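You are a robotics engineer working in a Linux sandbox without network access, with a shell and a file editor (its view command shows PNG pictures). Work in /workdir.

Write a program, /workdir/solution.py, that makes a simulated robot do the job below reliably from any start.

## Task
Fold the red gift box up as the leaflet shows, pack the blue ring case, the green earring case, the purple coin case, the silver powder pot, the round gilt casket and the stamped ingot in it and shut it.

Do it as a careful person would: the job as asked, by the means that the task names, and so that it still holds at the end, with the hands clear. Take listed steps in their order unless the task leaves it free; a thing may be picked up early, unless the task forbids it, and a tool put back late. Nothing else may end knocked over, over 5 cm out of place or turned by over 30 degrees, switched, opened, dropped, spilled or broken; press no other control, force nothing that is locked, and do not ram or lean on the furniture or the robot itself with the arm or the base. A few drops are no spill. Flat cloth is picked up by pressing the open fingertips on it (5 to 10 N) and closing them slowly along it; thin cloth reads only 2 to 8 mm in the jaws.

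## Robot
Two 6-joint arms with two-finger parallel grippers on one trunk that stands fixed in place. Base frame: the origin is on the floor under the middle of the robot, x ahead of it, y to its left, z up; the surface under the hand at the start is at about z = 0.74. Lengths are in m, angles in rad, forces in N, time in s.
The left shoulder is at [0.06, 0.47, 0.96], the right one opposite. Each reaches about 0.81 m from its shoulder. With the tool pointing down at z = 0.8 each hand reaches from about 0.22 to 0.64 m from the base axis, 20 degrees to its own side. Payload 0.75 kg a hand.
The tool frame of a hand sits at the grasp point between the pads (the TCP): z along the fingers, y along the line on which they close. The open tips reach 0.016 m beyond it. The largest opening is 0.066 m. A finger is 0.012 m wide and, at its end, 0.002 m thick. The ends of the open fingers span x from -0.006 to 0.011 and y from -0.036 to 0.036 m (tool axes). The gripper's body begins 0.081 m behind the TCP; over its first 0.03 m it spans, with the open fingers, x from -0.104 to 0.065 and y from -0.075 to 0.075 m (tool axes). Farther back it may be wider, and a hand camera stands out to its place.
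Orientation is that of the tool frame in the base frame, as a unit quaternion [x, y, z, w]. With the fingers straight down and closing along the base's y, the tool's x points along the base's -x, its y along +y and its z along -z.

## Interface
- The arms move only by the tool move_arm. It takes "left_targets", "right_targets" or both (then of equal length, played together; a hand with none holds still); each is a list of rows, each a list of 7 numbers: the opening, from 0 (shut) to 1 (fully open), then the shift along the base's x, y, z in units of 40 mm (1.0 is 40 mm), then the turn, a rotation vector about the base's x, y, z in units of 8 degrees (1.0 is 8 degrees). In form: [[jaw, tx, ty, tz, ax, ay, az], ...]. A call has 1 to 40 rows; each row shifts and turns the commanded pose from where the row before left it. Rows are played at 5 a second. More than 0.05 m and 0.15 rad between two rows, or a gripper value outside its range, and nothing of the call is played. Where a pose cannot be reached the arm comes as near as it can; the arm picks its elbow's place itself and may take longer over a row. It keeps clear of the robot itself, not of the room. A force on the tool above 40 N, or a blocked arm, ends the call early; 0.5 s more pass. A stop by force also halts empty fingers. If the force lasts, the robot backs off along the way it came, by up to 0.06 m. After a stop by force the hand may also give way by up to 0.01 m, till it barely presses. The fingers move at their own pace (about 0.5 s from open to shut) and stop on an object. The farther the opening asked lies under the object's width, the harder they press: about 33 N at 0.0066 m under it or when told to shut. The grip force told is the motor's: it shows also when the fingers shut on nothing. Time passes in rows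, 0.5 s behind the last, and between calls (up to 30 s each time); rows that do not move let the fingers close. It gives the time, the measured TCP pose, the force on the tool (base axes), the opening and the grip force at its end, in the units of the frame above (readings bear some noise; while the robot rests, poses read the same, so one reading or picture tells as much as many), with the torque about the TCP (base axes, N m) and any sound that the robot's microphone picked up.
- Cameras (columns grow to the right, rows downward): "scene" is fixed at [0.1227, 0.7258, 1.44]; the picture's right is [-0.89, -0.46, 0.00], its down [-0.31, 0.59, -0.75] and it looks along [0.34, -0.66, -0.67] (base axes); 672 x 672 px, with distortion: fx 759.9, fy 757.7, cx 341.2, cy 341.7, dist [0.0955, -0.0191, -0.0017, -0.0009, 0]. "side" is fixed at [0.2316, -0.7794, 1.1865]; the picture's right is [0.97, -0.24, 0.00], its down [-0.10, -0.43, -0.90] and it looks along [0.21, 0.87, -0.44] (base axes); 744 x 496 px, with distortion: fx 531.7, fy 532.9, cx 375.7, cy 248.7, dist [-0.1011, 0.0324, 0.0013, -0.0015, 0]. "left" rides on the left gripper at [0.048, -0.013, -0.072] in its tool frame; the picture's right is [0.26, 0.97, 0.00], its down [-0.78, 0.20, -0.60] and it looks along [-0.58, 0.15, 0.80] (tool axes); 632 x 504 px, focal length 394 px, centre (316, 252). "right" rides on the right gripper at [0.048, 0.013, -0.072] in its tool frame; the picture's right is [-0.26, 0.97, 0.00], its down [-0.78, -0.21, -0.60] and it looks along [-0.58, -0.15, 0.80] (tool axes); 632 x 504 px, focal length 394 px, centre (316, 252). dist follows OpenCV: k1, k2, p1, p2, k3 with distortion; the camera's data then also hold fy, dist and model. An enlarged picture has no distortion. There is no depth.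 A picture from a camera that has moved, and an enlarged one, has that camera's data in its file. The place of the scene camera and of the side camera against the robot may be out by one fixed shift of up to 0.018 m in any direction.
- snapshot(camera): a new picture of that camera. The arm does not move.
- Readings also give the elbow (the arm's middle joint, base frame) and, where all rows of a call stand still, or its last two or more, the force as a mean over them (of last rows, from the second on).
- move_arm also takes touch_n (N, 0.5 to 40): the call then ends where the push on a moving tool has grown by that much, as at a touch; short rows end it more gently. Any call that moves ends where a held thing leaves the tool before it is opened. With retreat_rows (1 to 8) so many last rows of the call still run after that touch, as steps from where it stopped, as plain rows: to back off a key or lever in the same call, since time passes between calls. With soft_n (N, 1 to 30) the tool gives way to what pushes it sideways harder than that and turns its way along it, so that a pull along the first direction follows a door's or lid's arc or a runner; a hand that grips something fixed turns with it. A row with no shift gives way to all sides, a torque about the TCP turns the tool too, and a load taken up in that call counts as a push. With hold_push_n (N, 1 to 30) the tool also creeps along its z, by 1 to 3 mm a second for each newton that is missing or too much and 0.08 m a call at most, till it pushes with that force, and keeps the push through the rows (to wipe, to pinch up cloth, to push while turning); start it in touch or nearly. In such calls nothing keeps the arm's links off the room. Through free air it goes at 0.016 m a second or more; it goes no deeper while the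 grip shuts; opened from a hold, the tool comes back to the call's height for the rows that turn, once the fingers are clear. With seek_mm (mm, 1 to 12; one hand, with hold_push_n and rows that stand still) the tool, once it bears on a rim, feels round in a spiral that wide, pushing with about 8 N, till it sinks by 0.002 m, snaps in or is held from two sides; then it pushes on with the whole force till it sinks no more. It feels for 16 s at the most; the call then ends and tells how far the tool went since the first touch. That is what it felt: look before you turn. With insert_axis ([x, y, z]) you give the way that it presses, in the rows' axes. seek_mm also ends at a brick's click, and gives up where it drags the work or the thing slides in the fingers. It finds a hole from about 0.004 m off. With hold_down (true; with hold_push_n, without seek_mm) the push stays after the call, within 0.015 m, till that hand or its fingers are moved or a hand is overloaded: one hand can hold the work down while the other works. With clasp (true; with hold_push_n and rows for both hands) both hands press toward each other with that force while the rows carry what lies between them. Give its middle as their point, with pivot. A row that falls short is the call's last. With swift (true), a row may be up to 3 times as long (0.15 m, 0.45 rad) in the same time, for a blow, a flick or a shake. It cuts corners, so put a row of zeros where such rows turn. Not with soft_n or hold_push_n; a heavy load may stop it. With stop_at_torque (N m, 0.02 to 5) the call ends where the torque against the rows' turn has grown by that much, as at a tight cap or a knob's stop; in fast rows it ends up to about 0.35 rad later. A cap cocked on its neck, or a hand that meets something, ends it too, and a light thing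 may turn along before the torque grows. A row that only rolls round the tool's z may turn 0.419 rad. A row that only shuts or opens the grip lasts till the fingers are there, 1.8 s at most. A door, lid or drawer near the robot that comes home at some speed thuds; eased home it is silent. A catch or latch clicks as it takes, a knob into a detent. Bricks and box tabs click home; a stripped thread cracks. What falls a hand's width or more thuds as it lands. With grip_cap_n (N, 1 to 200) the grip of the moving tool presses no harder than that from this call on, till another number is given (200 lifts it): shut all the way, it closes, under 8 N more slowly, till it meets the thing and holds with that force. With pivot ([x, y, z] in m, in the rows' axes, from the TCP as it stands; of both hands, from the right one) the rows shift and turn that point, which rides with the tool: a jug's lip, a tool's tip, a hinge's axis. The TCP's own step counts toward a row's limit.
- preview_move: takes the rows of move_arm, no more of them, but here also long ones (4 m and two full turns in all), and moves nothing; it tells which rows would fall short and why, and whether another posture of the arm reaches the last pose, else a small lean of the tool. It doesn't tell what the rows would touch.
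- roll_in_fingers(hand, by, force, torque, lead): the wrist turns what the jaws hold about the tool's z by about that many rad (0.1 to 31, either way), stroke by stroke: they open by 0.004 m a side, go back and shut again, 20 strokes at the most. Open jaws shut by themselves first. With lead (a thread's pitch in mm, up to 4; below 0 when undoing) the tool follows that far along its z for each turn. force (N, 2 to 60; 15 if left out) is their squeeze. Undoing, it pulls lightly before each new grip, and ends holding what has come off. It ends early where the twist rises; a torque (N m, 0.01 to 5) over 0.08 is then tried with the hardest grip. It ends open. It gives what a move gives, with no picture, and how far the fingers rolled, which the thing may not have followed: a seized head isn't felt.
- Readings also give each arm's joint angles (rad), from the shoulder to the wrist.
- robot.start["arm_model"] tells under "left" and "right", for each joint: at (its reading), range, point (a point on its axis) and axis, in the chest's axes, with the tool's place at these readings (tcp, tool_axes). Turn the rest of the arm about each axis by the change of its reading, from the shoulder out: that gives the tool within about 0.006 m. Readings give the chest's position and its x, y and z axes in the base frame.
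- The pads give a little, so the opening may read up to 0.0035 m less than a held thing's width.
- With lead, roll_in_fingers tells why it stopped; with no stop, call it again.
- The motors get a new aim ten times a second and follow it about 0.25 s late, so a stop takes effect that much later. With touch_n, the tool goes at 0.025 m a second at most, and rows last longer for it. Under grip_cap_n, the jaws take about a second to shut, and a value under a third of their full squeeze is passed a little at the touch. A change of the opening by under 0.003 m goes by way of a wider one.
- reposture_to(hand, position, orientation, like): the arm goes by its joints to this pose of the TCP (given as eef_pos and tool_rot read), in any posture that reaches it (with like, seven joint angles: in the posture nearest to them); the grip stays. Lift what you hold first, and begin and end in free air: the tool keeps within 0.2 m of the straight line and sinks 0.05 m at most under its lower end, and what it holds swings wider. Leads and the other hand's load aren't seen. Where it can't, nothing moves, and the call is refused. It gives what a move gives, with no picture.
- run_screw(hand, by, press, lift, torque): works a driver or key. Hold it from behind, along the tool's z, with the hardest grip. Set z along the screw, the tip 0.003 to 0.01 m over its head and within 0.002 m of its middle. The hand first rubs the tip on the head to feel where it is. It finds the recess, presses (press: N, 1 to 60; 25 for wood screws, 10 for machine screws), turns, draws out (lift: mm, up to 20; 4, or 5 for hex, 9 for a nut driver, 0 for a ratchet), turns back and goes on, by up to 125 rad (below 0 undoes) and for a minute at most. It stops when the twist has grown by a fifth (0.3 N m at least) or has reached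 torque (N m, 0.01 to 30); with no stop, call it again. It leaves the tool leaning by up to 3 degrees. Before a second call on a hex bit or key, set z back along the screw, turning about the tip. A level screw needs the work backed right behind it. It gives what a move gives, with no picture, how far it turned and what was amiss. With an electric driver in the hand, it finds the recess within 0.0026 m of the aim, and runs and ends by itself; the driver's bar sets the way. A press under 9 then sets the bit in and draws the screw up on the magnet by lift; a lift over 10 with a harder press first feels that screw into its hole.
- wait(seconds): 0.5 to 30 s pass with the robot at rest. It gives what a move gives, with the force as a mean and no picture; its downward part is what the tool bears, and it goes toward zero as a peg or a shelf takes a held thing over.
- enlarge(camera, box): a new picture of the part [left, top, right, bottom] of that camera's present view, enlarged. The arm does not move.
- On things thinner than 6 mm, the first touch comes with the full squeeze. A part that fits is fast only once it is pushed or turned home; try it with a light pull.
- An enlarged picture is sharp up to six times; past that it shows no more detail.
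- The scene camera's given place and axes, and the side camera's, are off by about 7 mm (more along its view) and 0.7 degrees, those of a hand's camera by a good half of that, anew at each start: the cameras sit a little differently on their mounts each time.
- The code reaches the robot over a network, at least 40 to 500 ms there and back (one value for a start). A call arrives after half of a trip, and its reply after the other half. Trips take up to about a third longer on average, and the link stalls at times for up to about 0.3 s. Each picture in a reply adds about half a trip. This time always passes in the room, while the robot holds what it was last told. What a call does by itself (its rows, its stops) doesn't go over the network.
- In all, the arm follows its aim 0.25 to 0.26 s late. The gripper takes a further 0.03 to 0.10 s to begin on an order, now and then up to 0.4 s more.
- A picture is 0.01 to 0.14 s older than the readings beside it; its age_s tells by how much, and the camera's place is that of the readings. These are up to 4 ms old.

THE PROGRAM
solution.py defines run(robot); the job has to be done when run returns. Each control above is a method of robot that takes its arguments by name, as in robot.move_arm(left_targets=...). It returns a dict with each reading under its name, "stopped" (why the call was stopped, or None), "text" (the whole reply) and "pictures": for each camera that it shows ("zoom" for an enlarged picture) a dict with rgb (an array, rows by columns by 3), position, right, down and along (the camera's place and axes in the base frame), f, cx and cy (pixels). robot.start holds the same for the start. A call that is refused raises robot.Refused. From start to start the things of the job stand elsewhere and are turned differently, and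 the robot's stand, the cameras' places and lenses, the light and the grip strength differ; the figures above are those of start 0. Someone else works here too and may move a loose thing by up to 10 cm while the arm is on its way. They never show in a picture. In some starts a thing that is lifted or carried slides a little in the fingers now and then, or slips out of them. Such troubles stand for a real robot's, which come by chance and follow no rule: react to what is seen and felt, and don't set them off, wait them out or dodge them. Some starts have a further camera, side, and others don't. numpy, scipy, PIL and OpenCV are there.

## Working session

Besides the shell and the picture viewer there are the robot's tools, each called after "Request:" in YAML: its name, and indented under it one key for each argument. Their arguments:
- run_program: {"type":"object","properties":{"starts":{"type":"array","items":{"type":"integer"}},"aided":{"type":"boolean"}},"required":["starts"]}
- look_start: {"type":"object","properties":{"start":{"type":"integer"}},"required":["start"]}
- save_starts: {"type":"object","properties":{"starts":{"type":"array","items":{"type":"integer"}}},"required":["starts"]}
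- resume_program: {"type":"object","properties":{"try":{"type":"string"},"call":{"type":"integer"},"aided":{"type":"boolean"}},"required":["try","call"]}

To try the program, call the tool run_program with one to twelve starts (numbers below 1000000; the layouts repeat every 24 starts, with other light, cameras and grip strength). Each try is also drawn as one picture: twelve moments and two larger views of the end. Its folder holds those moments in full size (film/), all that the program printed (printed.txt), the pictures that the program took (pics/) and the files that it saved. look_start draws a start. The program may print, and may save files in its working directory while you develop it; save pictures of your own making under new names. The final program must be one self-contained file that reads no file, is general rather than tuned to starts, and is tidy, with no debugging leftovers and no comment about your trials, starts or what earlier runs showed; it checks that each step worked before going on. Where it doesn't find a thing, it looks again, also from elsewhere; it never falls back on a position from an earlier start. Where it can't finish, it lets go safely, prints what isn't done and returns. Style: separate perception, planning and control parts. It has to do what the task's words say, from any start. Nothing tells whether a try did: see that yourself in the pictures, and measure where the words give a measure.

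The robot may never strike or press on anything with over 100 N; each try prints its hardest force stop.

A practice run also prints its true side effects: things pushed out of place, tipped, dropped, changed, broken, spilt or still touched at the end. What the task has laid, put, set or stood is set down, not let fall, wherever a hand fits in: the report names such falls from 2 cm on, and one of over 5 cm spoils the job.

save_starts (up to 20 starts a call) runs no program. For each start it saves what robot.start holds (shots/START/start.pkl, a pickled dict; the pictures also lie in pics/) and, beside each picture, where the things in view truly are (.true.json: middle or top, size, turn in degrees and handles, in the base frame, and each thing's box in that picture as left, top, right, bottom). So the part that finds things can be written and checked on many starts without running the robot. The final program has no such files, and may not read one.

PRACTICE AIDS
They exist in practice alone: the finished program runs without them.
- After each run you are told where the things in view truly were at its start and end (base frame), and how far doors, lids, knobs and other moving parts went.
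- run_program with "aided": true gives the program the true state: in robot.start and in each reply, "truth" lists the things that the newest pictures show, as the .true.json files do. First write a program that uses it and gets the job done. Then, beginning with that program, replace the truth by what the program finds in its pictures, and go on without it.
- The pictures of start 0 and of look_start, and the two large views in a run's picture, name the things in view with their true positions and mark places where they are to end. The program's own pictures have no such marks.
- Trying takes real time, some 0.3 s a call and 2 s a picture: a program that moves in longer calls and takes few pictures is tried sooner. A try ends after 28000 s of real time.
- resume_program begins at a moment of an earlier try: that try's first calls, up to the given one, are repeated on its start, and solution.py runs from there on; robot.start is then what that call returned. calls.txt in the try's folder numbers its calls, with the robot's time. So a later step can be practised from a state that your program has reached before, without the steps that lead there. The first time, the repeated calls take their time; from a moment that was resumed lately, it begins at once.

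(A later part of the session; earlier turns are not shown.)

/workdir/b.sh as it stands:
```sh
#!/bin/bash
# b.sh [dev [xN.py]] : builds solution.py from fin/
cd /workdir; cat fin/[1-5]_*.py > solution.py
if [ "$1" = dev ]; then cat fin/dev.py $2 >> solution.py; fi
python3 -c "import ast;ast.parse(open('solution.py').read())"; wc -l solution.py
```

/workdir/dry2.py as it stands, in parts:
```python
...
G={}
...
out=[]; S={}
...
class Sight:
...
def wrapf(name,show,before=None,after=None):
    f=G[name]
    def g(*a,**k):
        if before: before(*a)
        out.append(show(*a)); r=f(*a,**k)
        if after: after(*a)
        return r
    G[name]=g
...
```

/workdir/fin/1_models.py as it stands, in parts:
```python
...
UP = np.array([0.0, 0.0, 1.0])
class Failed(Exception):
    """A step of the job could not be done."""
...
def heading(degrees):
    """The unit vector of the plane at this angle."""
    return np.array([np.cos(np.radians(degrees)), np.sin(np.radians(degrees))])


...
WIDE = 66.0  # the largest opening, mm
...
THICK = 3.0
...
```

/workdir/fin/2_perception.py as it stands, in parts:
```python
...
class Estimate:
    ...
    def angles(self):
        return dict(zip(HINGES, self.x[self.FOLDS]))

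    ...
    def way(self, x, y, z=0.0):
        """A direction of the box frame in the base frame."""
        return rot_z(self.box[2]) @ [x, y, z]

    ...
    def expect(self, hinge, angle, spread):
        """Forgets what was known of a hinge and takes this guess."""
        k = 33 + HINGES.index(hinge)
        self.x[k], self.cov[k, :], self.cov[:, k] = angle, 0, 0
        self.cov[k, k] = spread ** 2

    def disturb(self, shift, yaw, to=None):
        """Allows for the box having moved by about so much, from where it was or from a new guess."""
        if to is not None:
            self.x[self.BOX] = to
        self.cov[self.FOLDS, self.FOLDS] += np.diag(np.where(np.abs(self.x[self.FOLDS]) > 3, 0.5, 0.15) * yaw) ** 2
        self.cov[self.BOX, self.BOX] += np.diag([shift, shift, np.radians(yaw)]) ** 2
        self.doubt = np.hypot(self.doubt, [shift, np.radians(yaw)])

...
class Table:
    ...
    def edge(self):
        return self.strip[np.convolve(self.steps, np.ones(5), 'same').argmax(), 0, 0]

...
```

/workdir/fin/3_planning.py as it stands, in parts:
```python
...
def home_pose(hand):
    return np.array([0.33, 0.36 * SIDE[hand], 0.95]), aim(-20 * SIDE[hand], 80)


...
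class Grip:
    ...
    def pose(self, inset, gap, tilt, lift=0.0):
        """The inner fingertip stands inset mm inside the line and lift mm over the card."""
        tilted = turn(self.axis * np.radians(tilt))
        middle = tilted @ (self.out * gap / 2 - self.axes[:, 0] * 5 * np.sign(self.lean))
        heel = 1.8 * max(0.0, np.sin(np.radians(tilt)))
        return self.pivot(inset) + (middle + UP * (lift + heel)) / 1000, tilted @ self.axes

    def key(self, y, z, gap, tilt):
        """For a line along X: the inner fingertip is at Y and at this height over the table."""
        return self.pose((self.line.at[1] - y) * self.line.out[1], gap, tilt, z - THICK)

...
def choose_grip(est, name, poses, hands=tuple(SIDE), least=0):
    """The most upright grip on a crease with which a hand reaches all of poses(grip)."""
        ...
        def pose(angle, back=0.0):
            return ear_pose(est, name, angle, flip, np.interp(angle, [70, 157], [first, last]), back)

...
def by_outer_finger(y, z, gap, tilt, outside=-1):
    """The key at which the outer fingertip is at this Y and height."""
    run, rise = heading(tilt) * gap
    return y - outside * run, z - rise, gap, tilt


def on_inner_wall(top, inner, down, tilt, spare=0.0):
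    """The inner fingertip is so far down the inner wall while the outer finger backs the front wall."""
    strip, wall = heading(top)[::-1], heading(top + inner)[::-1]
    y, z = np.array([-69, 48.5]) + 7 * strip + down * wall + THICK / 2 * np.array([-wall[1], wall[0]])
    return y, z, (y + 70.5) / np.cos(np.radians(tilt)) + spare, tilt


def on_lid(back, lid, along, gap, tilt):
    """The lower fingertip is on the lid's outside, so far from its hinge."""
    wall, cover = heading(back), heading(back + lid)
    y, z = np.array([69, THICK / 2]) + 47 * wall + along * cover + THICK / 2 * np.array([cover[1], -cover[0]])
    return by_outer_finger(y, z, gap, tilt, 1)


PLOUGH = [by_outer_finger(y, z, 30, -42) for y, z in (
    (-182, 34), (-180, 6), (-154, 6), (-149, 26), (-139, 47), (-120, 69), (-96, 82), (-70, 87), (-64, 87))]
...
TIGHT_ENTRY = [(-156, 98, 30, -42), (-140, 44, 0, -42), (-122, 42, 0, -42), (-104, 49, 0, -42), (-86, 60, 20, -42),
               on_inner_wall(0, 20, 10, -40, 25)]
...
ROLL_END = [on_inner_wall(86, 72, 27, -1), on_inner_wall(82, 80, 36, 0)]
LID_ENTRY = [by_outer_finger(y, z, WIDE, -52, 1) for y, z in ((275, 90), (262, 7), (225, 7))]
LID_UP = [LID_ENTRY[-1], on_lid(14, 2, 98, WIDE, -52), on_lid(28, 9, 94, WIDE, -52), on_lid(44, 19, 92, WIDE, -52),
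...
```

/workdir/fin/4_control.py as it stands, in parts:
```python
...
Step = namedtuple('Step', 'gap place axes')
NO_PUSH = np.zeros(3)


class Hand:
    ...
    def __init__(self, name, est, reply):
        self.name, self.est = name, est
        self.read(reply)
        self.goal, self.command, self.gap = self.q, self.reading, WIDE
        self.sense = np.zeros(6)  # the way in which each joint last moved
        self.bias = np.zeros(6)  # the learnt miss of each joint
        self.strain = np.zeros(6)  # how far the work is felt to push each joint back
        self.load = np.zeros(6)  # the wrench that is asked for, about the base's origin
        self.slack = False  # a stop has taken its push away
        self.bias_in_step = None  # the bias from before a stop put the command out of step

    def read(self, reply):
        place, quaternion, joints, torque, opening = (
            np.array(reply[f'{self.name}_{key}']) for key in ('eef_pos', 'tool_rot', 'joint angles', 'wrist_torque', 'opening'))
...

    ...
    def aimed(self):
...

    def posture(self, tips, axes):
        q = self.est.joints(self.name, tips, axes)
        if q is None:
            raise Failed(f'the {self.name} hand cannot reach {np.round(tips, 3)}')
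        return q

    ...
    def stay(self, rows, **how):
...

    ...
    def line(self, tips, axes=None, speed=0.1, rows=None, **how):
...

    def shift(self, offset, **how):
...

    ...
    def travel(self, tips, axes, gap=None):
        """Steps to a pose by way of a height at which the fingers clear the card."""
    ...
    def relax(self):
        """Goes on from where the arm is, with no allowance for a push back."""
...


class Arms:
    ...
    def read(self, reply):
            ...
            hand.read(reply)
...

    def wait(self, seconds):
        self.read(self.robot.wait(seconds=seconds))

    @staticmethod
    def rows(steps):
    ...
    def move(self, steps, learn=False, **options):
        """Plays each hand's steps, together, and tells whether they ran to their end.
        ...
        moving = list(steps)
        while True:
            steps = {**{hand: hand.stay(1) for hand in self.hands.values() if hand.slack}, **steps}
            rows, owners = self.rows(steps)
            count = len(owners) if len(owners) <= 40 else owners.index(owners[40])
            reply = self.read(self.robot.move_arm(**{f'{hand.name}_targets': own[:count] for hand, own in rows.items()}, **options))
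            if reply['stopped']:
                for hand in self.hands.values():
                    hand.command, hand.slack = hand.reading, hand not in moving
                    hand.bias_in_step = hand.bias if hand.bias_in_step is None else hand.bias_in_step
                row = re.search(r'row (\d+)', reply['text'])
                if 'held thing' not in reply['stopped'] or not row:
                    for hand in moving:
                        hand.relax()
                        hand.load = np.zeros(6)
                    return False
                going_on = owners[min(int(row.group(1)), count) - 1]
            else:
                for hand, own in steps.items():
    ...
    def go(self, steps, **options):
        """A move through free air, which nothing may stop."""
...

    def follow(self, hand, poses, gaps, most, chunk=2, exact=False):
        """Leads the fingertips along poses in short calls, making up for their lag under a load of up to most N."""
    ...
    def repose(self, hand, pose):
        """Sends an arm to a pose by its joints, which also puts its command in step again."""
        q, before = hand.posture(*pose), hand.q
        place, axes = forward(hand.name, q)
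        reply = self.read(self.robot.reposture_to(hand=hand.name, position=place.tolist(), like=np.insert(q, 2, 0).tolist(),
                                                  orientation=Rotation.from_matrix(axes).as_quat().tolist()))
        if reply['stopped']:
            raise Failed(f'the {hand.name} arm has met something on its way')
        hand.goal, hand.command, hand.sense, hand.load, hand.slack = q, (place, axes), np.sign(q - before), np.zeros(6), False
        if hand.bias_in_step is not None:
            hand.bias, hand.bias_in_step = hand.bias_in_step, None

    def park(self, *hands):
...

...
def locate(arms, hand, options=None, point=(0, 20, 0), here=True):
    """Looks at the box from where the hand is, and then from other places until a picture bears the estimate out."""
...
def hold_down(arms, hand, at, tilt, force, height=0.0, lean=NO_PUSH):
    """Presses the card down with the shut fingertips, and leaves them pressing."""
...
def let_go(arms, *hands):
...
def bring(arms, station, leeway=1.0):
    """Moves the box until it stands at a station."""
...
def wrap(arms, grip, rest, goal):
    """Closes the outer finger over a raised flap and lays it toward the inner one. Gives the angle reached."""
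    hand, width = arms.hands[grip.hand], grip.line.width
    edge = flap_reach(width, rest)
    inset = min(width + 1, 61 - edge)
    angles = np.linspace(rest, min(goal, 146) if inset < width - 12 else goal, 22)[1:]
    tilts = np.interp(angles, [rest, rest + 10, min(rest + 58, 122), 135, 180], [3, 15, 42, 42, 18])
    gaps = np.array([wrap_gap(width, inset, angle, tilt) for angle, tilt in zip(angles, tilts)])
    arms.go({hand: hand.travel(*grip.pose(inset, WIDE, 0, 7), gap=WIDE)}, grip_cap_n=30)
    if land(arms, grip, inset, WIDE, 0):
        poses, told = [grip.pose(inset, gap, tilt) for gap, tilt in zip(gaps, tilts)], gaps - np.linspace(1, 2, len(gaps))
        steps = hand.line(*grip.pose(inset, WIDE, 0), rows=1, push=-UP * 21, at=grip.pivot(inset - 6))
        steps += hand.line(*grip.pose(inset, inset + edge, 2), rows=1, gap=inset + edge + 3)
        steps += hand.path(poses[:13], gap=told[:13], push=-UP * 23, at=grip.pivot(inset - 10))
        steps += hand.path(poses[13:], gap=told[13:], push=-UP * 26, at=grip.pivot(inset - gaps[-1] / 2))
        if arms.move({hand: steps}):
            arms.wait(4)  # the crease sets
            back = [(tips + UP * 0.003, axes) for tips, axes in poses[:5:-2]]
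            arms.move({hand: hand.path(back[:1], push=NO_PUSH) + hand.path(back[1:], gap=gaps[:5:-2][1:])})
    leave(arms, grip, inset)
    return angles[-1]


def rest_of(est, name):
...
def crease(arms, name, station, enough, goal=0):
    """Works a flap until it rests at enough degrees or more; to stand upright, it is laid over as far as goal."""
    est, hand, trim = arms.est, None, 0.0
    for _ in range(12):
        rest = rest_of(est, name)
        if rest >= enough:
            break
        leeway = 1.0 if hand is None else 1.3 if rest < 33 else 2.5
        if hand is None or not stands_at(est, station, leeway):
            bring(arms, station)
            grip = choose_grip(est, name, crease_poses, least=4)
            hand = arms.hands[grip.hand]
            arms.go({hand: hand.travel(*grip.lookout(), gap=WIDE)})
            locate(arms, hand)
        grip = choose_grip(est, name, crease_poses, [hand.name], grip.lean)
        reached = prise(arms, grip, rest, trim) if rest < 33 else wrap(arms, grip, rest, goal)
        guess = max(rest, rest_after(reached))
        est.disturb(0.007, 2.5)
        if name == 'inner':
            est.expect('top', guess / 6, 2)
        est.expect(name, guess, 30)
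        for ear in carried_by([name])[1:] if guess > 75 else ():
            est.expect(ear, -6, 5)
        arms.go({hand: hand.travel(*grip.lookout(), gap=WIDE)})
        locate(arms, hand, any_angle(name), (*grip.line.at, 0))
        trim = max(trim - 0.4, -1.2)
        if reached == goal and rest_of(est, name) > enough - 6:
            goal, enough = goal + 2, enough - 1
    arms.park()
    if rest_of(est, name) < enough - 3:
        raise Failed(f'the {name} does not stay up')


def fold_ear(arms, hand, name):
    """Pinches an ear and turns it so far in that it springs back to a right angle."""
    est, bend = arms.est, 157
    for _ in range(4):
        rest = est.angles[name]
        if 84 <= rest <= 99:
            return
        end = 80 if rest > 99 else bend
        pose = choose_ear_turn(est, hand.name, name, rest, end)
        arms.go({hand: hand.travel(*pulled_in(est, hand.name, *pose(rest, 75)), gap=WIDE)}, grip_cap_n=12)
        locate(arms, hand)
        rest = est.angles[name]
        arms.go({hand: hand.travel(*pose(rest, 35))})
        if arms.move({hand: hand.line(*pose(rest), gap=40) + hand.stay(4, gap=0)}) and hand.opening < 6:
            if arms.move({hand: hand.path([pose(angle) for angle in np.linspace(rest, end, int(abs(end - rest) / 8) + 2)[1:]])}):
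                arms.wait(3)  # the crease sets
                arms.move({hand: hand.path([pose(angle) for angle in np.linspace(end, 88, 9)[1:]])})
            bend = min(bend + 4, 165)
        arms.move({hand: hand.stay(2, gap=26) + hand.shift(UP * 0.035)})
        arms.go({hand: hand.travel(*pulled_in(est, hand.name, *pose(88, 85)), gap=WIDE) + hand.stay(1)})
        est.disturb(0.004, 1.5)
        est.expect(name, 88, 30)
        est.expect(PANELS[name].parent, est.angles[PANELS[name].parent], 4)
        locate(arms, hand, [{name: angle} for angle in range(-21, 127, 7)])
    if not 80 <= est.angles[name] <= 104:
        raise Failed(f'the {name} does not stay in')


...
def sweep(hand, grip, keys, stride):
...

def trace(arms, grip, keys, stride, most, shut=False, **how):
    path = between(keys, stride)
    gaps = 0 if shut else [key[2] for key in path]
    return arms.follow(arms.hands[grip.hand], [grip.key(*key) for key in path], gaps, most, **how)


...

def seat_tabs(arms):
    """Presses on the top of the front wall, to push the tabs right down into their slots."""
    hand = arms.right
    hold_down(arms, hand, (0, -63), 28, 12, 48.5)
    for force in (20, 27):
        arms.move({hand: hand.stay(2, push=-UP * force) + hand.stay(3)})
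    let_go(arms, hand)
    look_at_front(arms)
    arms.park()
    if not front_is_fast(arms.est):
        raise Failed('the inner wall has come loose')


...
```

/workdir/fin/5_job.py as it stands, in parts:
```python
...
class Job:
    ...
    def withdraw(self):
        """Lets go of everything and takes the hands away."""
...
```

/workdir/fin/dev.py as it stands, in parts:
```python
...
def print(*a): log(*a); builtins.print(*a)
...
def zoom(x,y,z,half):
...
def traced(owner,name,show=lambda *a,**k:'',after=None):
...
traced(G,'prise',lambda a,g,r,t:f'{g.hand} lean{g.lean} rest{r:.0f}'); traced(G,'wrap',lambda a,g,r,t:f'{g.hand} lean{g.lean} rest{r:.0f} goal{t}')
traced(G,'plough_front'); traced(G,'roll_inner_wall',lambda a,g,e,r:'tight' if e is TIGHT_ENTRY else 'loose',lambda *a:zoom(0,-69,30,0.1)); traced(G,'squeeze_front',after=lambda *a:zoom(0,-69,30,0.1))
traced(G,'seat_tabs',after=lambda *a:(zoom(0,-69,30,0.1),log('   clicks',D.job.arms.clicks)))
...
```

```bash
cd /workdir && for d in runs/02[1-4]_start*; do a=$(stat -c %Y $d/pics/* 2>/dev/null | sort -n | sed -n '1p;$p' | tr '\n' ' '); o=$(stat -c %Y $d/ov_* 2>/dev/null| sort -n | sed -n '1p;$p' | tr '\n' ' '); echo $d $(tail -1 $d/calls.txt) $(echo $a | awk '{print $2-$1}') $(echo $o | awk '{print $2-$1}') $(stat -c %y $d/calls.txt | cut -c12-19); done; sed -n '/^class Estimate/,/^def see_fingers/p' fin/2_perception.py | head -150
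```

```text
runs/021_start0 249 549.6 s reposture_to 0 741 00:00:00
runs/021_start11 239 483.9 s move_arm 0 658 00:00:00
runs/021_start14 224 436.9 s reposture_to 0 615 00:00:00
runs/021_start2 218 438.2 s reposture_to 0 615 00:00:00
runs/021_start20 238 557.1 s reposture_to 0 732 00:00:00
runs/021_start23 72 143.2 s move_arm 0 200 00:00:00
runs/021_start5 214 446.4 s reposture_to 0 618 00:00:00
runs/021_start6 226 502.5 s move_arm 0 677 00:00:00
runs/021_start8 109 226.4 s move_arm 0 332 00:00:00
runs/021_start9 229 535.9 s move_arm 0 700 00:00:00
runs/022_start0 268 555.3 s reposture_to 0 794 00:00:00
runs/022_start2 259 492.3 s reposture_to 0 723 00:00:00
runs/022_start20 276 598.3 s reposture_to 0 819 00:00:00
runs/022_start5 375 719.5 s enlarge 0 1063 00:00:00
runs/022_start8 241 512.0 s snapshot 0 742 00:00:00
runs/022_start9 286 647.5 s reposture_to 0 934 00:00:00
runs/023_start5 320 643.9 s move_arm 0 16 00:00:00
runs/024_start0 307 777.8 s enlarge 0 1288 00:00:00
runs/024_start11 433 916.6 s enlarge 0 1483 00:00:00
runs/024_start14 328 763.3 s enlarge 0 1266 00:00:00
runs/024_start2 401 838.8 s enlarge 0 1362 00:00:00
runs/024_start21 542 1155.7 s enlarge 0 1969 00:00:00
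runs/024_start5 362 852.5 s enlarge 0 1355 00:00:00
runs/024_start8 499 1054.7 s enlarge 0 1795 00:00:00
runs/024_start9 203 523.6 s enlarge 0 781 00:00:00
class Estimate:
    """A Kalman filter over both arms' calibration, the box's pose and its hinge angles.

    An arm's calibration is six joint offsets, its camera's turn and shift, and a shift of the whole arm.
    """
    ARM = {'left': slice(0, 15), 'right': slice(15, 30)}
    BOX, FOLDS = slice(30, 33), slice(33, None)

    def __init__(self):
        arm = [0.015, 0.01, 0.01, 0.05, 0.03, 0.04] + [0.008] * 3 + [0.004] * 6
        self.x = np.zeros(33 + len(HINGES))
        self.cov = np.diag(np.r_[arm, arm, 0.015, 0.015, 0.05, [0.05] * len(HINGES)] ** 2)
        self.posture = {}
        self.fingers_seen = set()
        self.box_seen = dict.fromkeys(SIDE, 0)
        self.doubt = np.zeros(2)

    @property
    def box(self):
        return self.x[self.BOX].copy()

    @property
    def angles(self):
        return dict(zip(HINGES, self.x[self.FOLDS]))

    def at(self, x, y, z=0.0):
        """A place of the box frame (mm) in the base frame."""
        return np.r_[self.box[:2], TABLE] + self.way(x, y, z) / 1000

    def way(self, x, y, z=0.0):
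        """A direction of the box frame in the base frame."""
        return rot_z(self.box[2]) @ [x, y, z]

    def tool(self, hand, q, x=None):
        arm = (self.x if x is None else x)[self.ARM[hand]]
        place, axes = forward(hand, q + arm[:6])
        return place + arm[12:], axes

    def tips(self, hand, q):
        place, axes = self.tool(hand, q)
        return place + axes @ TIP, axes

    def joints(self, hand, tips, axes):
        """The joint readings at which the fingertips have this pose, or None if they cannot have it."""
        arm = self.x[self.ARM[hand]]
        q = inverse(hand, tips - axes @ TIP - arm[12:], axes)
        return None if q is None or np.any((q - arm[:6] < JOINT_LOW) | (q - arm[:6] > JOINT_HIGH)) else q - arm[:6]

    def mount(self, hand, x=None):
        """The hand camera's pose in the tool frame."""
        arm, side = (self.x if x is None else x)[self.ARM[hand]], SIDE[hand]
        axes = frame([-0.5766, 0.1527 * side, 0.8026], np.array([-0.7758, 0.2056 * side, -0.5965]))
        return axes @ turn(arm[6:9]), np.array([0.048, -0.013 * side, -0.072]) + arm[9:12]

    def camera(self, hand, q, x=None):
        (place, axes), (mount_axes, mount_place) = self.tool(hand, q, x), self.mount(hand, x)
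        return axes @ mount_axes, place + axes @ mount_place

    def expect(self, hinge, angle, spread):
        """Forgets what was known of a hinge and takes this guess."""
        k = 33 + HINGES.index(hinge)
        self.x[k], self.cov[k, :], self.cov[:, k] = angle, 0, 0
        self.cov[k, k] = spread ** 2

    def disturb(self, shift, yaw, to=None):
        """Allows for the box having moved by about so much, from where it was or from a new guess."""
        if to is not None:
            self.x[self.BOX] = to
        self.cov[self.FOLDS, self.FOLDS] += np.diag(np.where(np.abs(self.x[self.FOLDS]) > 3, 0.5, 0.15) * yaw) ** 2
        self.cov[self.BOX, self.BOX] += np.diag([shift, shift, np.radians(yaw)]) ** 2
        self.doubt = np.hypot(self.doubt, [shift, np.radians(yaw)])

    def _predict(self, measure, noise, x):
        values = measure(x)
        slopes = np.stack([(measure(x + step) - values) * 1e6 for step in np.eye(len(x)) * 1e-6], 1)
        return values, slopes, slopes @ self.cov @ slopes.T + np.diag(noise) ** 2

    def _correct(self, measure, noise, prior, posterior):
        """Takes in what a fit has learnt about the measured values: the step from its prior to its posterior."""
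        gained = np.linalg.inv(posterior[1]) - np.linalg.inv(prior[1])
        pull, x = np.linalg.solve(posterior[1], posterior[0] - prior[0]), self.x
        for _ in range(3):
            values, slopes, spread = self._predict(measure, noise, x)
            gain = self.cov @ slopes.T @ np.linalg.inv(spread)
            narrowed = np.linalg.inv(gained + np.linalg.inv(spread))
            x = self.x + gain @ narrowed @ (pull - gained @ (values + slopes @ (self.x - x) - prior[0]))
        cov = self.cov - gain @ (spread - narrowed) @ gain.T
        self.x, self.cov = x, (cov + cov.T) / 2

    def see_fingers(self, hand, view, opening):
        """Corrects the camera's mount by where the fingers show in its picture."""
        axes, place = self.mount(hand)
        noise = [0.001] * 3 + [0.0002] * 3

        def measure(x):
            other_axes, other_place = self.mount(hand, x)
            return np.r_[rotvec(axes.T @ other_axes), other_place]

        def match(values, reach):
            misfit = match_fingers(view, (axes @ turn(values[:3]), values[3:]), opening, reach)
            return lambda v: misfit((axes @ turn(v[:3]), v[3:]))

        mean, _, spread = self._predict(measure, noise, self.x)
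        if hand in self.fingers_seen:
            fit = robust_fit(match, mean, spread, mean, (6, 3, 2))
        else:
            start = mean + np.r_[0, 0, 0, finger_shift(view, (axes, place), opening)]
            fit = robust_fit(match, mean, spread, start, (9, 6, 4, 3, 2))
        if np.sum(np.abs(match(fit[0], 2)(fit[0])) < 1.2) >= 30:
            self._correct(measure, noise, (mean, spread), fit)
            self.fingers_seen.add(hand)

    def relative(self, hand, q, x):
        """The hand camera's pose in the box frame."""
        (axes, place), (box_x, box_y, yaw) = self.camera(hand, q, x), x[self.BOX]
        return rot_z(-yaw) @ axes, rot_z(-yaw) @ (place - [box_x, box_y, TABLE])

    def see_box(self, hand, q, view, options=None):
        """Corrects the estimate by a picture of the box and tells whether the picture bears it out.

        Options are guesses at the angles of the hinges that have just been worked, to choose among.
        """
        play = np.arange(self.ARM[hand].stop - 3, self.ARM[hand].stop)
        self.cov[play, play] += min(1.0, np.linalg.norm(q - self.posture.get(hand, q))) * 0.0007 ** 2
        self.posture[hand] = q
        camera = self.relative(hand, q, self.x)
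        noise = [0.003] * 3 + [0.0006] * 3 + [0.03] * len(HINGES)

        def joined(other, angles):
            return np.r_[rotvec(camera[0].T @ other[0]), other[1], [angles[name] for name in HINGES]]

        def split(values):
            return (camera[0] @ turn(values[:3]), values[3:6]), dict(zip(HINGES, values[6:]))

        def measure(x):
            return joined(self.relative(hand, q, x), dict(zip(HINGES, x[self.FOLDS])))

        def match(values, reach):
            misfit = match_card(view, *split(values), reach)
            return lambda v: misfit(*split(v))

        mean, _, spread = self._predict(measure, noise, self.x)
        starts = [(mean, (14, 9, 6, 4, 3, 2))]
        if self.box_seen[hand] < 3:
            turned = camera[0] @ turn(coarse_turn(view, camera, self.angles)), camera[1]
            starts.append((joined(turned, self.angles), (24, 16, 12, 9, 6, 4, 3, 2)))
        elif options or self.doubt[0] > 0.002:
            found = search_card(view, camera, self.angles, options or [{}], *np.maximum([0.006, 0.03], 3 * self.doubt))
            starts = [(joined(*guess), (10, 6, 3, 2)) for guess in found]
        fits = [robust_fit(match, mean, spread, start, reaches) for start, reaches in starts]
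```

```bash
cd /workdir && cp -r fin fin_024 && python3 - <<'EOF'
import re
def sub(f,a,b,n=1):
    s=open(f).read(); assert s.count(a)>=1,(f,a); open(f,'w').write(s.replace(a,b) if n==0 else s.replace(a,b,n))
def between(f,a,b,new):
    s=open(f).read(); i=s.index(a); j=s.index(b,i); open(f,'w').write(s[:i]+new+s[j:])
P,C='fin/3_planning.py','fin/4_control.py'
between(P,'PLOUGH = [','LID_ENTRY =','''PLOUGH = [by_outer_finger(y, z, 30, -42) for y, z in ((-182, 34), (-180, 6), (-154, 6), (-149, 24), (-139, 45), (-124, 62))]
ASTRIDE = [(*clamping(48, 10, 44)[:3], -40), clamping(48, 10, 30), clamping(46, 10, 10)]
BEND = [clamping(46, 8, -0.5), clamping(38, 35, 0), clamping(26, 65, 0.5), clamping(14, 95, 1.5), clamping(5, 128, 2.5)]
UNBEND = [clamping(9, 100, 2.5), clamping(13, 76, 2), clamping(13, 76, 110)]
FROM_FLAT = [by_outer_finger(y, z, WIDE, tilt) for y, z, tilt in (
    (-150, 75, -42), (-136, 22, -42), (-124, 4.5, -42), (-110, 4.5, -42), (-104, 20, -44), (-96, 31, -48), (-84, 39, -52),
    (-71, 41, -52))]
FROM_RAISED = [by_outer_finger(y, z, WIDE, tilt) for y, z, tilt in (
    (-150, 75, -50), (-130, 24, -52), (-104, 22, -54), (-92, 31, -54), (-80, 38, -54), (-71, 41, -52))]
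ROLL = [FROM_FLAT[-1], on_inner_wall(60, 15, 34, -32), on_inner_wall(72, 28, 35, -14), on_inner_wall(82, 42, 36, -4),
        on_inner_wall(88, 58, 39, 0), on_inner_wall(84, 74, 42, 0)]
''')
sub(P,'''def on_lid(''','''def clamping(front, top, beyond):
    """The shut fingertips are on the inner wall, so far beyond the front wall's edge."""
    y, z = np.array([-69, THICK / 2]) + (47 * heading(front) + beyond * heading(front + top)) * [-1, 1]
    return y, z, 0, front + top - 90


def on_lid(''')
# stops and out-of-step commands
sub(C,'''        self.bias_in_step = None  # the bias from before a stop put the command out of step
''','''        self.in_step = True  # no stop has reset the robot's own command since
        self.home_bias = self.bias  # the bias when it last came home in step
''')
sub(C,'''    def wait(self, seconds):
        self.read(self.robot.wait(seconds=seconds))

''','')
sub(C,'''                    hand.command, hand.slack = hand.reading, hand not in moving
                    hand.bias_in_step = hand.bias if hand.bias_in_step is None else hand.bias_in_step
''','''                    hand.command, hand.slack, hand.in_step = hand.reading, hand not in moving, False
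''')
sub(C,'''        if hand.bias_in_step is not None:
            hand.bias, hand.bias_in_step = hand.bias_in_step, None
''','''        hand.bias, hand.in_step = hand.home_bias, True
''')
sub(C,'''            if hand.bias_in_step is not None:
                self.repose(hand, home_pose(hand.name))
''','''            if hand.in_step and hand.miss() < 0.011:
                hand.home_bias = hand.bias
            elif hand in away or not hand.in_step:
                self.repose(hand, home_pose(hand.name))
''')
sub(C,'''    def posture(self, tips, axes):''','''    def miss(self):
        return np.linalg.norm(self.pose()[0] - self.aimed()[0])

    def posture(self, tips, axes):''')
sub(C,'''        if arms.move({hand: steps}):
            arms.wait(4)  # the crease sets
''','''        if arms.move({hand: steps + hand.stay(SETTING)}):
''')
sub(C,'''            if arms.move({hand: hand.path([pose(angle) for angle in np.linspace(rest, end, int(abs(end - rest) / 8) + 2)[1:]])}):
                arms.wait(3)  # the crease sets
''','''            turning = np.linspace(rest, end, int(abs(end - rest) / 8) + 2)[1:]
            if arms.move({hand: hand.path([pose(angle) for angle in turning]) + hand.stay(SETTING)}):
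''')
sub(C,'NO_PUSH = np.zeros(3)\n','NO_PUSH = np.zeros(3)\nSETTING = 17  # rows for which a crease is held, to set\n')
# crease: choice between prising and wrapping
sub(C,"    est, hand, trim = arms.est, None, 0.0\n","    est, hand, trim, steep = arms.est, None, 0.0, 41\n")
sub(C,"1.3 if rest < 33 else 2.5","1.3 if rest < steep else 2.5")
sub(C,"if rest < 33 else wrap(","if rest < steep else wrap(")
sub(C,"        trim = max(trim - 0.4, -1.2)\n","""        trim = max(trim - 0.4, -1.2)
        if 33 <= rest < 55 and rest_of(est, name) < rest + 4:
            steep = 33 if rest < steep else 55
""")
between(C,'def trace(arms','def seat_tabs','''def trace(arms, grip, keys, stride, most, jaws=None, **how):
    path = between(keys, stride)
    gaps = [key[2] for key in path] if jaws is None else jaws
    return arms.follow(arms.hands[grip.hand], [grip.key(*key) for key in path], gaps, most, **how)


def face_front(arms, options=None):
    """Looks at the front wall from close by with the right hand."""
    grip = choose_grip(arms.est, 'front', lambda g: [g.key(-170, 110, WIDE, -30)], ['right'])
    arms.go({arms.right: arms.right.travel(*grip.key(-170, 110, WIDE, -30), gap=WIDE)})
    locate(arms, arms.right, options, (0, -70, 20))


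def front_grip(est, keys):
    return choose_grip(est, 'front', lambda grip: [grip.key(*key) for key in keys], ['right'])


def bend_top(arms):
    """Lifts the inner wall, clamps it with the strip above the front wall, and creases it over at the front wall's edge."""
    est, hand = arms.est, arms.right
    grip = front_grip(est, PLOUGH + ASTRIDE + BEND + UNBEND)
    arms.go({hand: hand.travel(*grip.key(*PLOUGH[0]), gap=PLOUGH[0][2])}, grip_cap_n=40)
    if (arms.move({hand: sweep(hand, grip, PLOUGH[:3], 7)}) and trace(arms, grip, PLOUGH[2:], 7, 20, chunk=3)
            and trace(arms, grip, ASTRIDE, 6, 20, 22) and trace(arms, grip, [ASTRIDE[-1], BEND[0]], 4, 20, 11, exact=True)
            and arms.move({hand: hand.stay(4, gap=0)}) and hand.opening < 6 and trace(arms, grip, BEND, 6, 25)):
        arms.move({hand: hand.stay(SETTING)})
        hand.relax()
        arms.move({hand: sweep(hand, grip, BEND[-1:] + UNBEND[:2], 7) + hand.stay(2, gap=30)
                   + hand.line(*grip.key(*UNBEND[2]), gap=WIDE)})
    else:
        hand.relax()
        arms.move({hand: hand.stay(3, gap=30) + hand.shift(-hand.aimed()[1][:, 2] * 0.07)})
    est.disturb(0.004, 1.5)
    for hinge, angle, spread in (('front', 5, 15), ('top', 55, 25), ('inner', 17, 12)):
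        est.expect(hinge, angle, spread)
    face_front(arms, [{'front': front, 'top': top, 'inner': 17} for front in (0, 10, 20) for top in (3, 25, 45, 55, 65)])


def squeeze_front(arms, grip):
    """Squeezes the inner wall against the front wall, rocking its tabs over the floor and down into their slots."""
    hand, low = arms.right, ROLL[-1][1] - 1

    def upright(tilt, sink=0.0):
        gap = max(9.0, hand.opening)
        return -70.5 + gap, low - sink, gap, tilt

    hand.relax()
    arms.move({hand: hand.line(*grip.key(-59, low, 11.5, 0), rows=4, gap=0) + hand.stay(3)}, grip_cap_n=40)
    tilt = 0
    for rock in (7, -7) * 3:
        if hand.opening < 9.6:
            break
        trace(arms, grip, [upright(tilt), upright(rock)], 4, 12, 0)
        tilt = rock
    trace(arms, grip, [upright(tilt), upright(9, 3)], 4, 15, 0)
    hand.relax()
    arms.move({hand: hand.stay(2, gap=0, push=-UP * 14) + hand.stay(5)}, grip_cap_n=11)


def roll_inner_wall(arms):
    """Stands the front wall up and rolls the inner wall over the ears, down to its slots."""
    est, hand = arms.est, arms.right
    entry, free = (FROM_FLAT, 4) if est.angles['front'] < 25 else (FROM_RAISED, 2)
    grip = front_grip(est, entry + ROLL)
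    arms.go({hand: hand.travel(*grip.key(*entry[0]), gap=WIDE) + sweep(hand, grip, entry[:2], 14)}, grip_cap_n=40)
    if free > 2:
        arms.move({hand: sweep(hand, grip, entry[1:free], 7)})
    if trace(arms, grip, entry[free - 1:], 6, 18) and trace(arms, grip, ROLL, 5, 18):
        squeeze_front(arms, grip)
    hand.relax()
    arms.move({hand: hand.stay(1, push=NO_PUSH) + hand.shift(est.way(0, 0.006, 0.002), rows=3, gap=max(34, hand.opening))
               + hand.shift(UP * 0.095, gap=WIDE)}, grip_cap_n=30)


def look_at_front(arms):
    est, bends = arms.est, ((3, 20), (25, 30), (45, 45), (60, 20), (60, 45), (58, 65))
    est.disturb(0.004, 1.5)
    for hinge in ('front', 'top', 'inner'):
        est.expect(hinge, 60, 40)
    for hinge in ('side-', 'side+', 'front ear-', 'front ear+'):
        est.expect(hinge, est.angles[hinge], 5)
    options = [{'front': front, 'top': top, 'inner': inner} for front in (0, 18, 36, 50, 65) for top, inner in bends]
    locate(arms, arms.right, options + [{'front': 90, 'top': 84, 'inner': 95}], (0, -70, 20), here=False)


def front_is_fast(est):
    return est.angles['front'] > 82 and est.angles['top'] + est.angles['inner'] > 150


def fold_front(arms, station):
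    est = arms.est
    for _ in range(5):
        if est.angles['front'] < 22:
            crease(arms, 'inner', station, 14)
        bring(arms, station, 2)
        locate(arms, arms.left, here=False)
        hold_down(arms, arms.left, (10, 52), 44, 20, lean=est.way(0, -2))
        face_front(arms)
        if rest_of(est, 'inner') < 55 and est.angles['front'] < 35:
            bend_top(arms)
        if rest_of(est, 'inner') >= 55 or est.angles['front'] >= 35:
            roll_inner_wall(arms)
        let_go(arms, arms.left)
        est.expect('front', 90, 40)
        arms.park()
        look_at_front(arms)
        if front_is_fast(est):
            return
    raise Failed('the tabs of the inner wall do not take')


''')
D='fin/dev.py'
sub(D,"traced(G,'plough_front'); traced(G,'roll_inner_wall',lambda a,g,e,r:'tight' if e is TIGHT_ENTRY else 'loose',lambda *a:zoom(0,-69,30,0.1)); traced(G,'squeeze_front',after=lambda *a:zoom(0,-69,30,0.1))",
"traced(G,'bend_top'); traced(G,'roll_inner_wall',after=lambda *a:zoom(0,-69,30,0.1)); traced(G,'squeeze_front',after=lambda *a:zoom(0,-69,30,0.1))")
EOF
cat dry2.py; sed -n '/^def trace/,/^def /p' src/*.py | head -14
```

```text
# kinematic dry run of the final code: ideal robot, perception from truth
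import sys,glob,json,pickle,time,numpy as np
G={}
for f in sorted(glob.glob('fin/[1-5]_*.py')): exec(compile(open(f).read(),f,'exec'),G)
globals().update(G)
import util
out=[]; S={}
def move(s,steps,learn=False,**kw):
    rows,owner=s.rows(steps); S['t']+=len(owner)*0.2+0.9; S['n']+=1+len(owner)//40
    for h,v in steps.items():
        h.q=h.goal; h.command=v[-1][1:]; h.opening=h.gap if h.gap>0 else S.get('w',3); h.torque=h.torque*0+(0.2*np.random.randn(3))
        for a,b in zip(v,v[1:]): S['jump']=max(S['jump'],np.linalg.norm(a.place-b.place))
    return True
def repose(s,h,pose): h.q=h.goal=h.posture(*pose); h.command=forward(h.name,h.q)
class V: pass
def picture(s,h): S['t']+=1.5; S['pics']+=1; return V()
class Sight:
    view=None
    def find(s,name,near=None,*a): return S['items'][name]
    def cover(s,*a): return 1
def sight(s,h): S['t']+=1.5; S['pics']+=1; return Sight()
def see_box(s,h,q,v,options=None):
    s.box_seen[h]+=1
    if options and len(options[0])==3:
        for n in('front','top','inner'): s.expect(n,90,1)
    if options and len(options[0])==2:
        for n in('back','lid'): s.expect(n,90,1)
    if options and len(options[0])==1:
        n=list(options[0])[0]
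        if s.angles[n]>80: s.expect(n,max(88,s.angles[n]),1)
    return True
def take(s,sight,names):
    for n in names: s.items[n]=S['items'][n]
Arms.move=move; Arms.repose=repose; Arms.picture=picture; Arms.sight=sight; Arms.wait=lambda s,t:S.update(t=S['t']+t); Estimate.see_box=see_box; Table.take=take; G['TableView']=lambda *a:None
Hand.feel=lambda *a:None; Table.edge=property(lambda s:S['edge'])
def find_blank(s,views):
    s.est.x[Estimate.BOX]=S['box']; g=Table.GRID; s.table.votes=np.where((g[...,1]>-0.43)&(g[...,1]<0.55)&(g[...,0]<0.8)&~((g[...,0]>0.64)&(g[...,1]>-0.2)&(g[...,1]<0.3)),1.0,-1.0)
Job.find_blank=find_blank
def wrapf(name,show,before=None,after=None):
    f=G[name]
    def g(*a,**k):
        if before: before(*a)
        out.append(show(*a)); r=f(*a,**k)
        if after: after(*a)
        return r
    G[name]=g
wrapf('prise',lambda a,g,*_:f'p{g.hand[0]}{g.lean}',lambda *a:S.update(w=45),lambda *a:S.update(w=3)); wrapf('wrap',lambda a,g,*_:f'w{g.lean}'); wrapf('slide',lambda *a:'slide'); wrapf('carry',lambda *a:'carry')
wrapf('shift_thing',lambda a,t,n,tr,h:f"{n.split()[-2][:4]}:{tr.hand[0]}{tr.pick.lean}{'' if tr.pick.gap==66 else 'n'}"+('' if abs(tr.put.place[1])<0.1 else f'>{tr.put.place[0]:.2f},{tr.put.place[1]:.2f}'),lambda a,t,n,tr,*_:S.update(w=tr.pick.span),lambda a,t,n,*_:(S.update(w=3),S['items'].update({n:t.items[n]})))
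wrapf('roll_inner_wall',lambda a,g,*_:f'roll{g.lean}')
G['print']=lambda *a:out.append(' '.join(a)[:90])
class Rb:
    class Refused(Exception): pass
for k in map(int,sys.argv[1:]) if len(sys.argv)>1 else range(24):
    r=Rb(); r.start=util.load(k); r.start['pictures']={}; r.start['text']=''; T=util.truth(k); out.clear(); t0=time.time()
    import re
    D=eval(re.search(r'STARTS=(\{.*\})',open('dry.py').read()).group(1)); x,y,a=D[k]
    S.update(t=0,n=0,pics=0,jump=0,w=3,box=np.array([x,y,np.radians(a)]),edge=0.337 if k==20 else 0.283,items={})
    for j,n in enumerate(ITEMS):
        t=T.get(n) or util.truth(k+24).get(n) if k<16 else T.get(n)
        S['items'][n]=Sighting(n,np.array(t['centre'][:2]),np.radians(t['yaw']),0.9) if t else Sighting(n,np.array([0.34+0.05*j,0.48 if j in(0,1,3) else -0.38]),0.3,0.9)
    G['run'](r); print(k,f"t{S['t']:.0f} n{S['n']} p{S['pics']} j{S['jump']*1000:.0f} {time.time()-t0:.0f}s",' '.join(out))
def trace(g,keys,step=5,jaws=None,**kw):
    keys=np.array([k[:4] for k in keys],float); way=[]
    for a,b in zip(keys,keys[1:]):
        n=int(max(np.hypot(*(b-a)[:2]),abs(b-a)[3]*1.1,abs(b-a)[2]/1.5)/step)+1; way+=[a+(b-a)*k/n for k in range(1,n+1)]
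    return g.job.arms.follow(g.hand,[across(g,*k) for k in way],[k[2]/1000 for k in way] if jaws is None else jaws,**kw)
def across(g,y,z,gap,tilt): return g.pose((g.at[1]-y)*g.way[1],gap,tilt,z-3)
```

```bash
cd /workdir && export OMP_NUM_THREADS=1 OPENBLAS_NUM_THREADS=1 && python3 - <<'EOF'
s=open('dry2.py').read()
s=s.replace("wrapf('roll_inner_wall',lambda a,g,*_:f'roll{g.lean}')","wrapf('roll_inner_wall',lambda a:'roll'); wrapf('bend_top',lambda a:'bend')\n_fg=G['front_grip']\ndef fg(*a):\n    g=_fg(*a); out.append(f'g{g.lean}'); return g\nG['front_grip']=fg")
s=s.replace("if options and len(options[0])==3:","if options and len(options[0])==3 and options[-1]['front']==90:")
open('dry2.py','w').write(s)
EOF
cat > x25.py <<'EOF'

def variant(k):
    Job.WING={1:(85,156),6:(85,156),10:(89,166),13:(85,156)}.get(k,(87,162))
    Job.FLAP={1:(84,154),3:(86,160),4:(93,170),6:(90,166),7:(84,154),9:(86,160),12:(82,150)}.get(k,(90,166))
    if k in (3,7,10,13,20): BEND[-1]=clamping(8,116,2.5)
def afterwards():
    D.job.robot.wait(seconds=20); zoom(0,20,50,0.15)
_ff=Job.fold_front
def dev_ff(s):
    try: _ff(s)
    except Failed as e: print('FRONT FAILED',e); s.withdraw()
Job.fold_front=dev_ff
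EOF
sed -i 's/    for _ in range(5):\n        if est.angles\[.front.\] < 22/XX/' fin/4_control.py
(python3 dry2.py 1 9 & python3 dry2.py 20 23; wait); ./b.sh dev x25.py
```

```text
20 t1238 n473 p91 j40 15s ring:l12>0.58,0.38 earr:l0>0.48,0.41 slide pl16 pl16 pl16 w16 w16 carry pl12 pl12 pl12 w12 w12 carry pr4 bend g0 roll g0 carry pl4 pl4 pl4 pl4 w4 carry pl4 pl4 pl4 w4 pl4 pl4 pl4 w4 ring:l-8 earr:l0 coin:r-8 powd:l0 gilt:r-12 stam:r0 The box is folded, packed and shut.
23 t1195 n446 p89 j40 16s coin:r0>0.48,-0.34 stam:r0>0.33,-0.33 slide pl4 pl4 pl4 w4 w4 pl10 pl10 pl10 w10 w10 carry pr4 bend g0 roll g0 carry pl4 pl4 pl4 w4 carry pl4 pl4 pl4 w4 pl4 pl4 pl4 w4 ring:l-8 earr:l-24>0.59,0.33 earr:l4 coin:r-8 powd:l0 gilt:r0 stam:r0 The box is folded, packed and shut.
1 t1206 n455 p89 j39 30s earr:l0>0.34,0.41 powd:l0>0.47,0.41 gilt:r0>0.49,-0.28 slide pl4 pl4 pl4 w4 w4 pl10 pl10 pl10 w10 w10 carry pr4 bend g0 roll g0 carry pl4 pl4 pl4 w4 carry pl4 pl4 pl4 w4 pl4 pl4 pl4 w4 ring:l-8 earr:l0 coin:r8 powd:l0 gilt:r0 stam:r0 The box is folded, packed and shut.
9 t1170 n435 p88 j41 19s powd:l0>0.34,0.40 stam:r0>0.48,-0.33 slide pl4 pl4 pl4 w4 w4 pl10 pl10 pl10 w10 w10 carry pr4 bend g0 roll g0 carry pl4 pl4 pl4 w4 carry pl4 pl4 pl4 w4 pl4 pl4 pl4 w4 ring:l16 earr:l0 coin:r-8 powd:l0 gilt:r0 stam:r0 The box is folded, packed and shut.
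2311 solution.py
```

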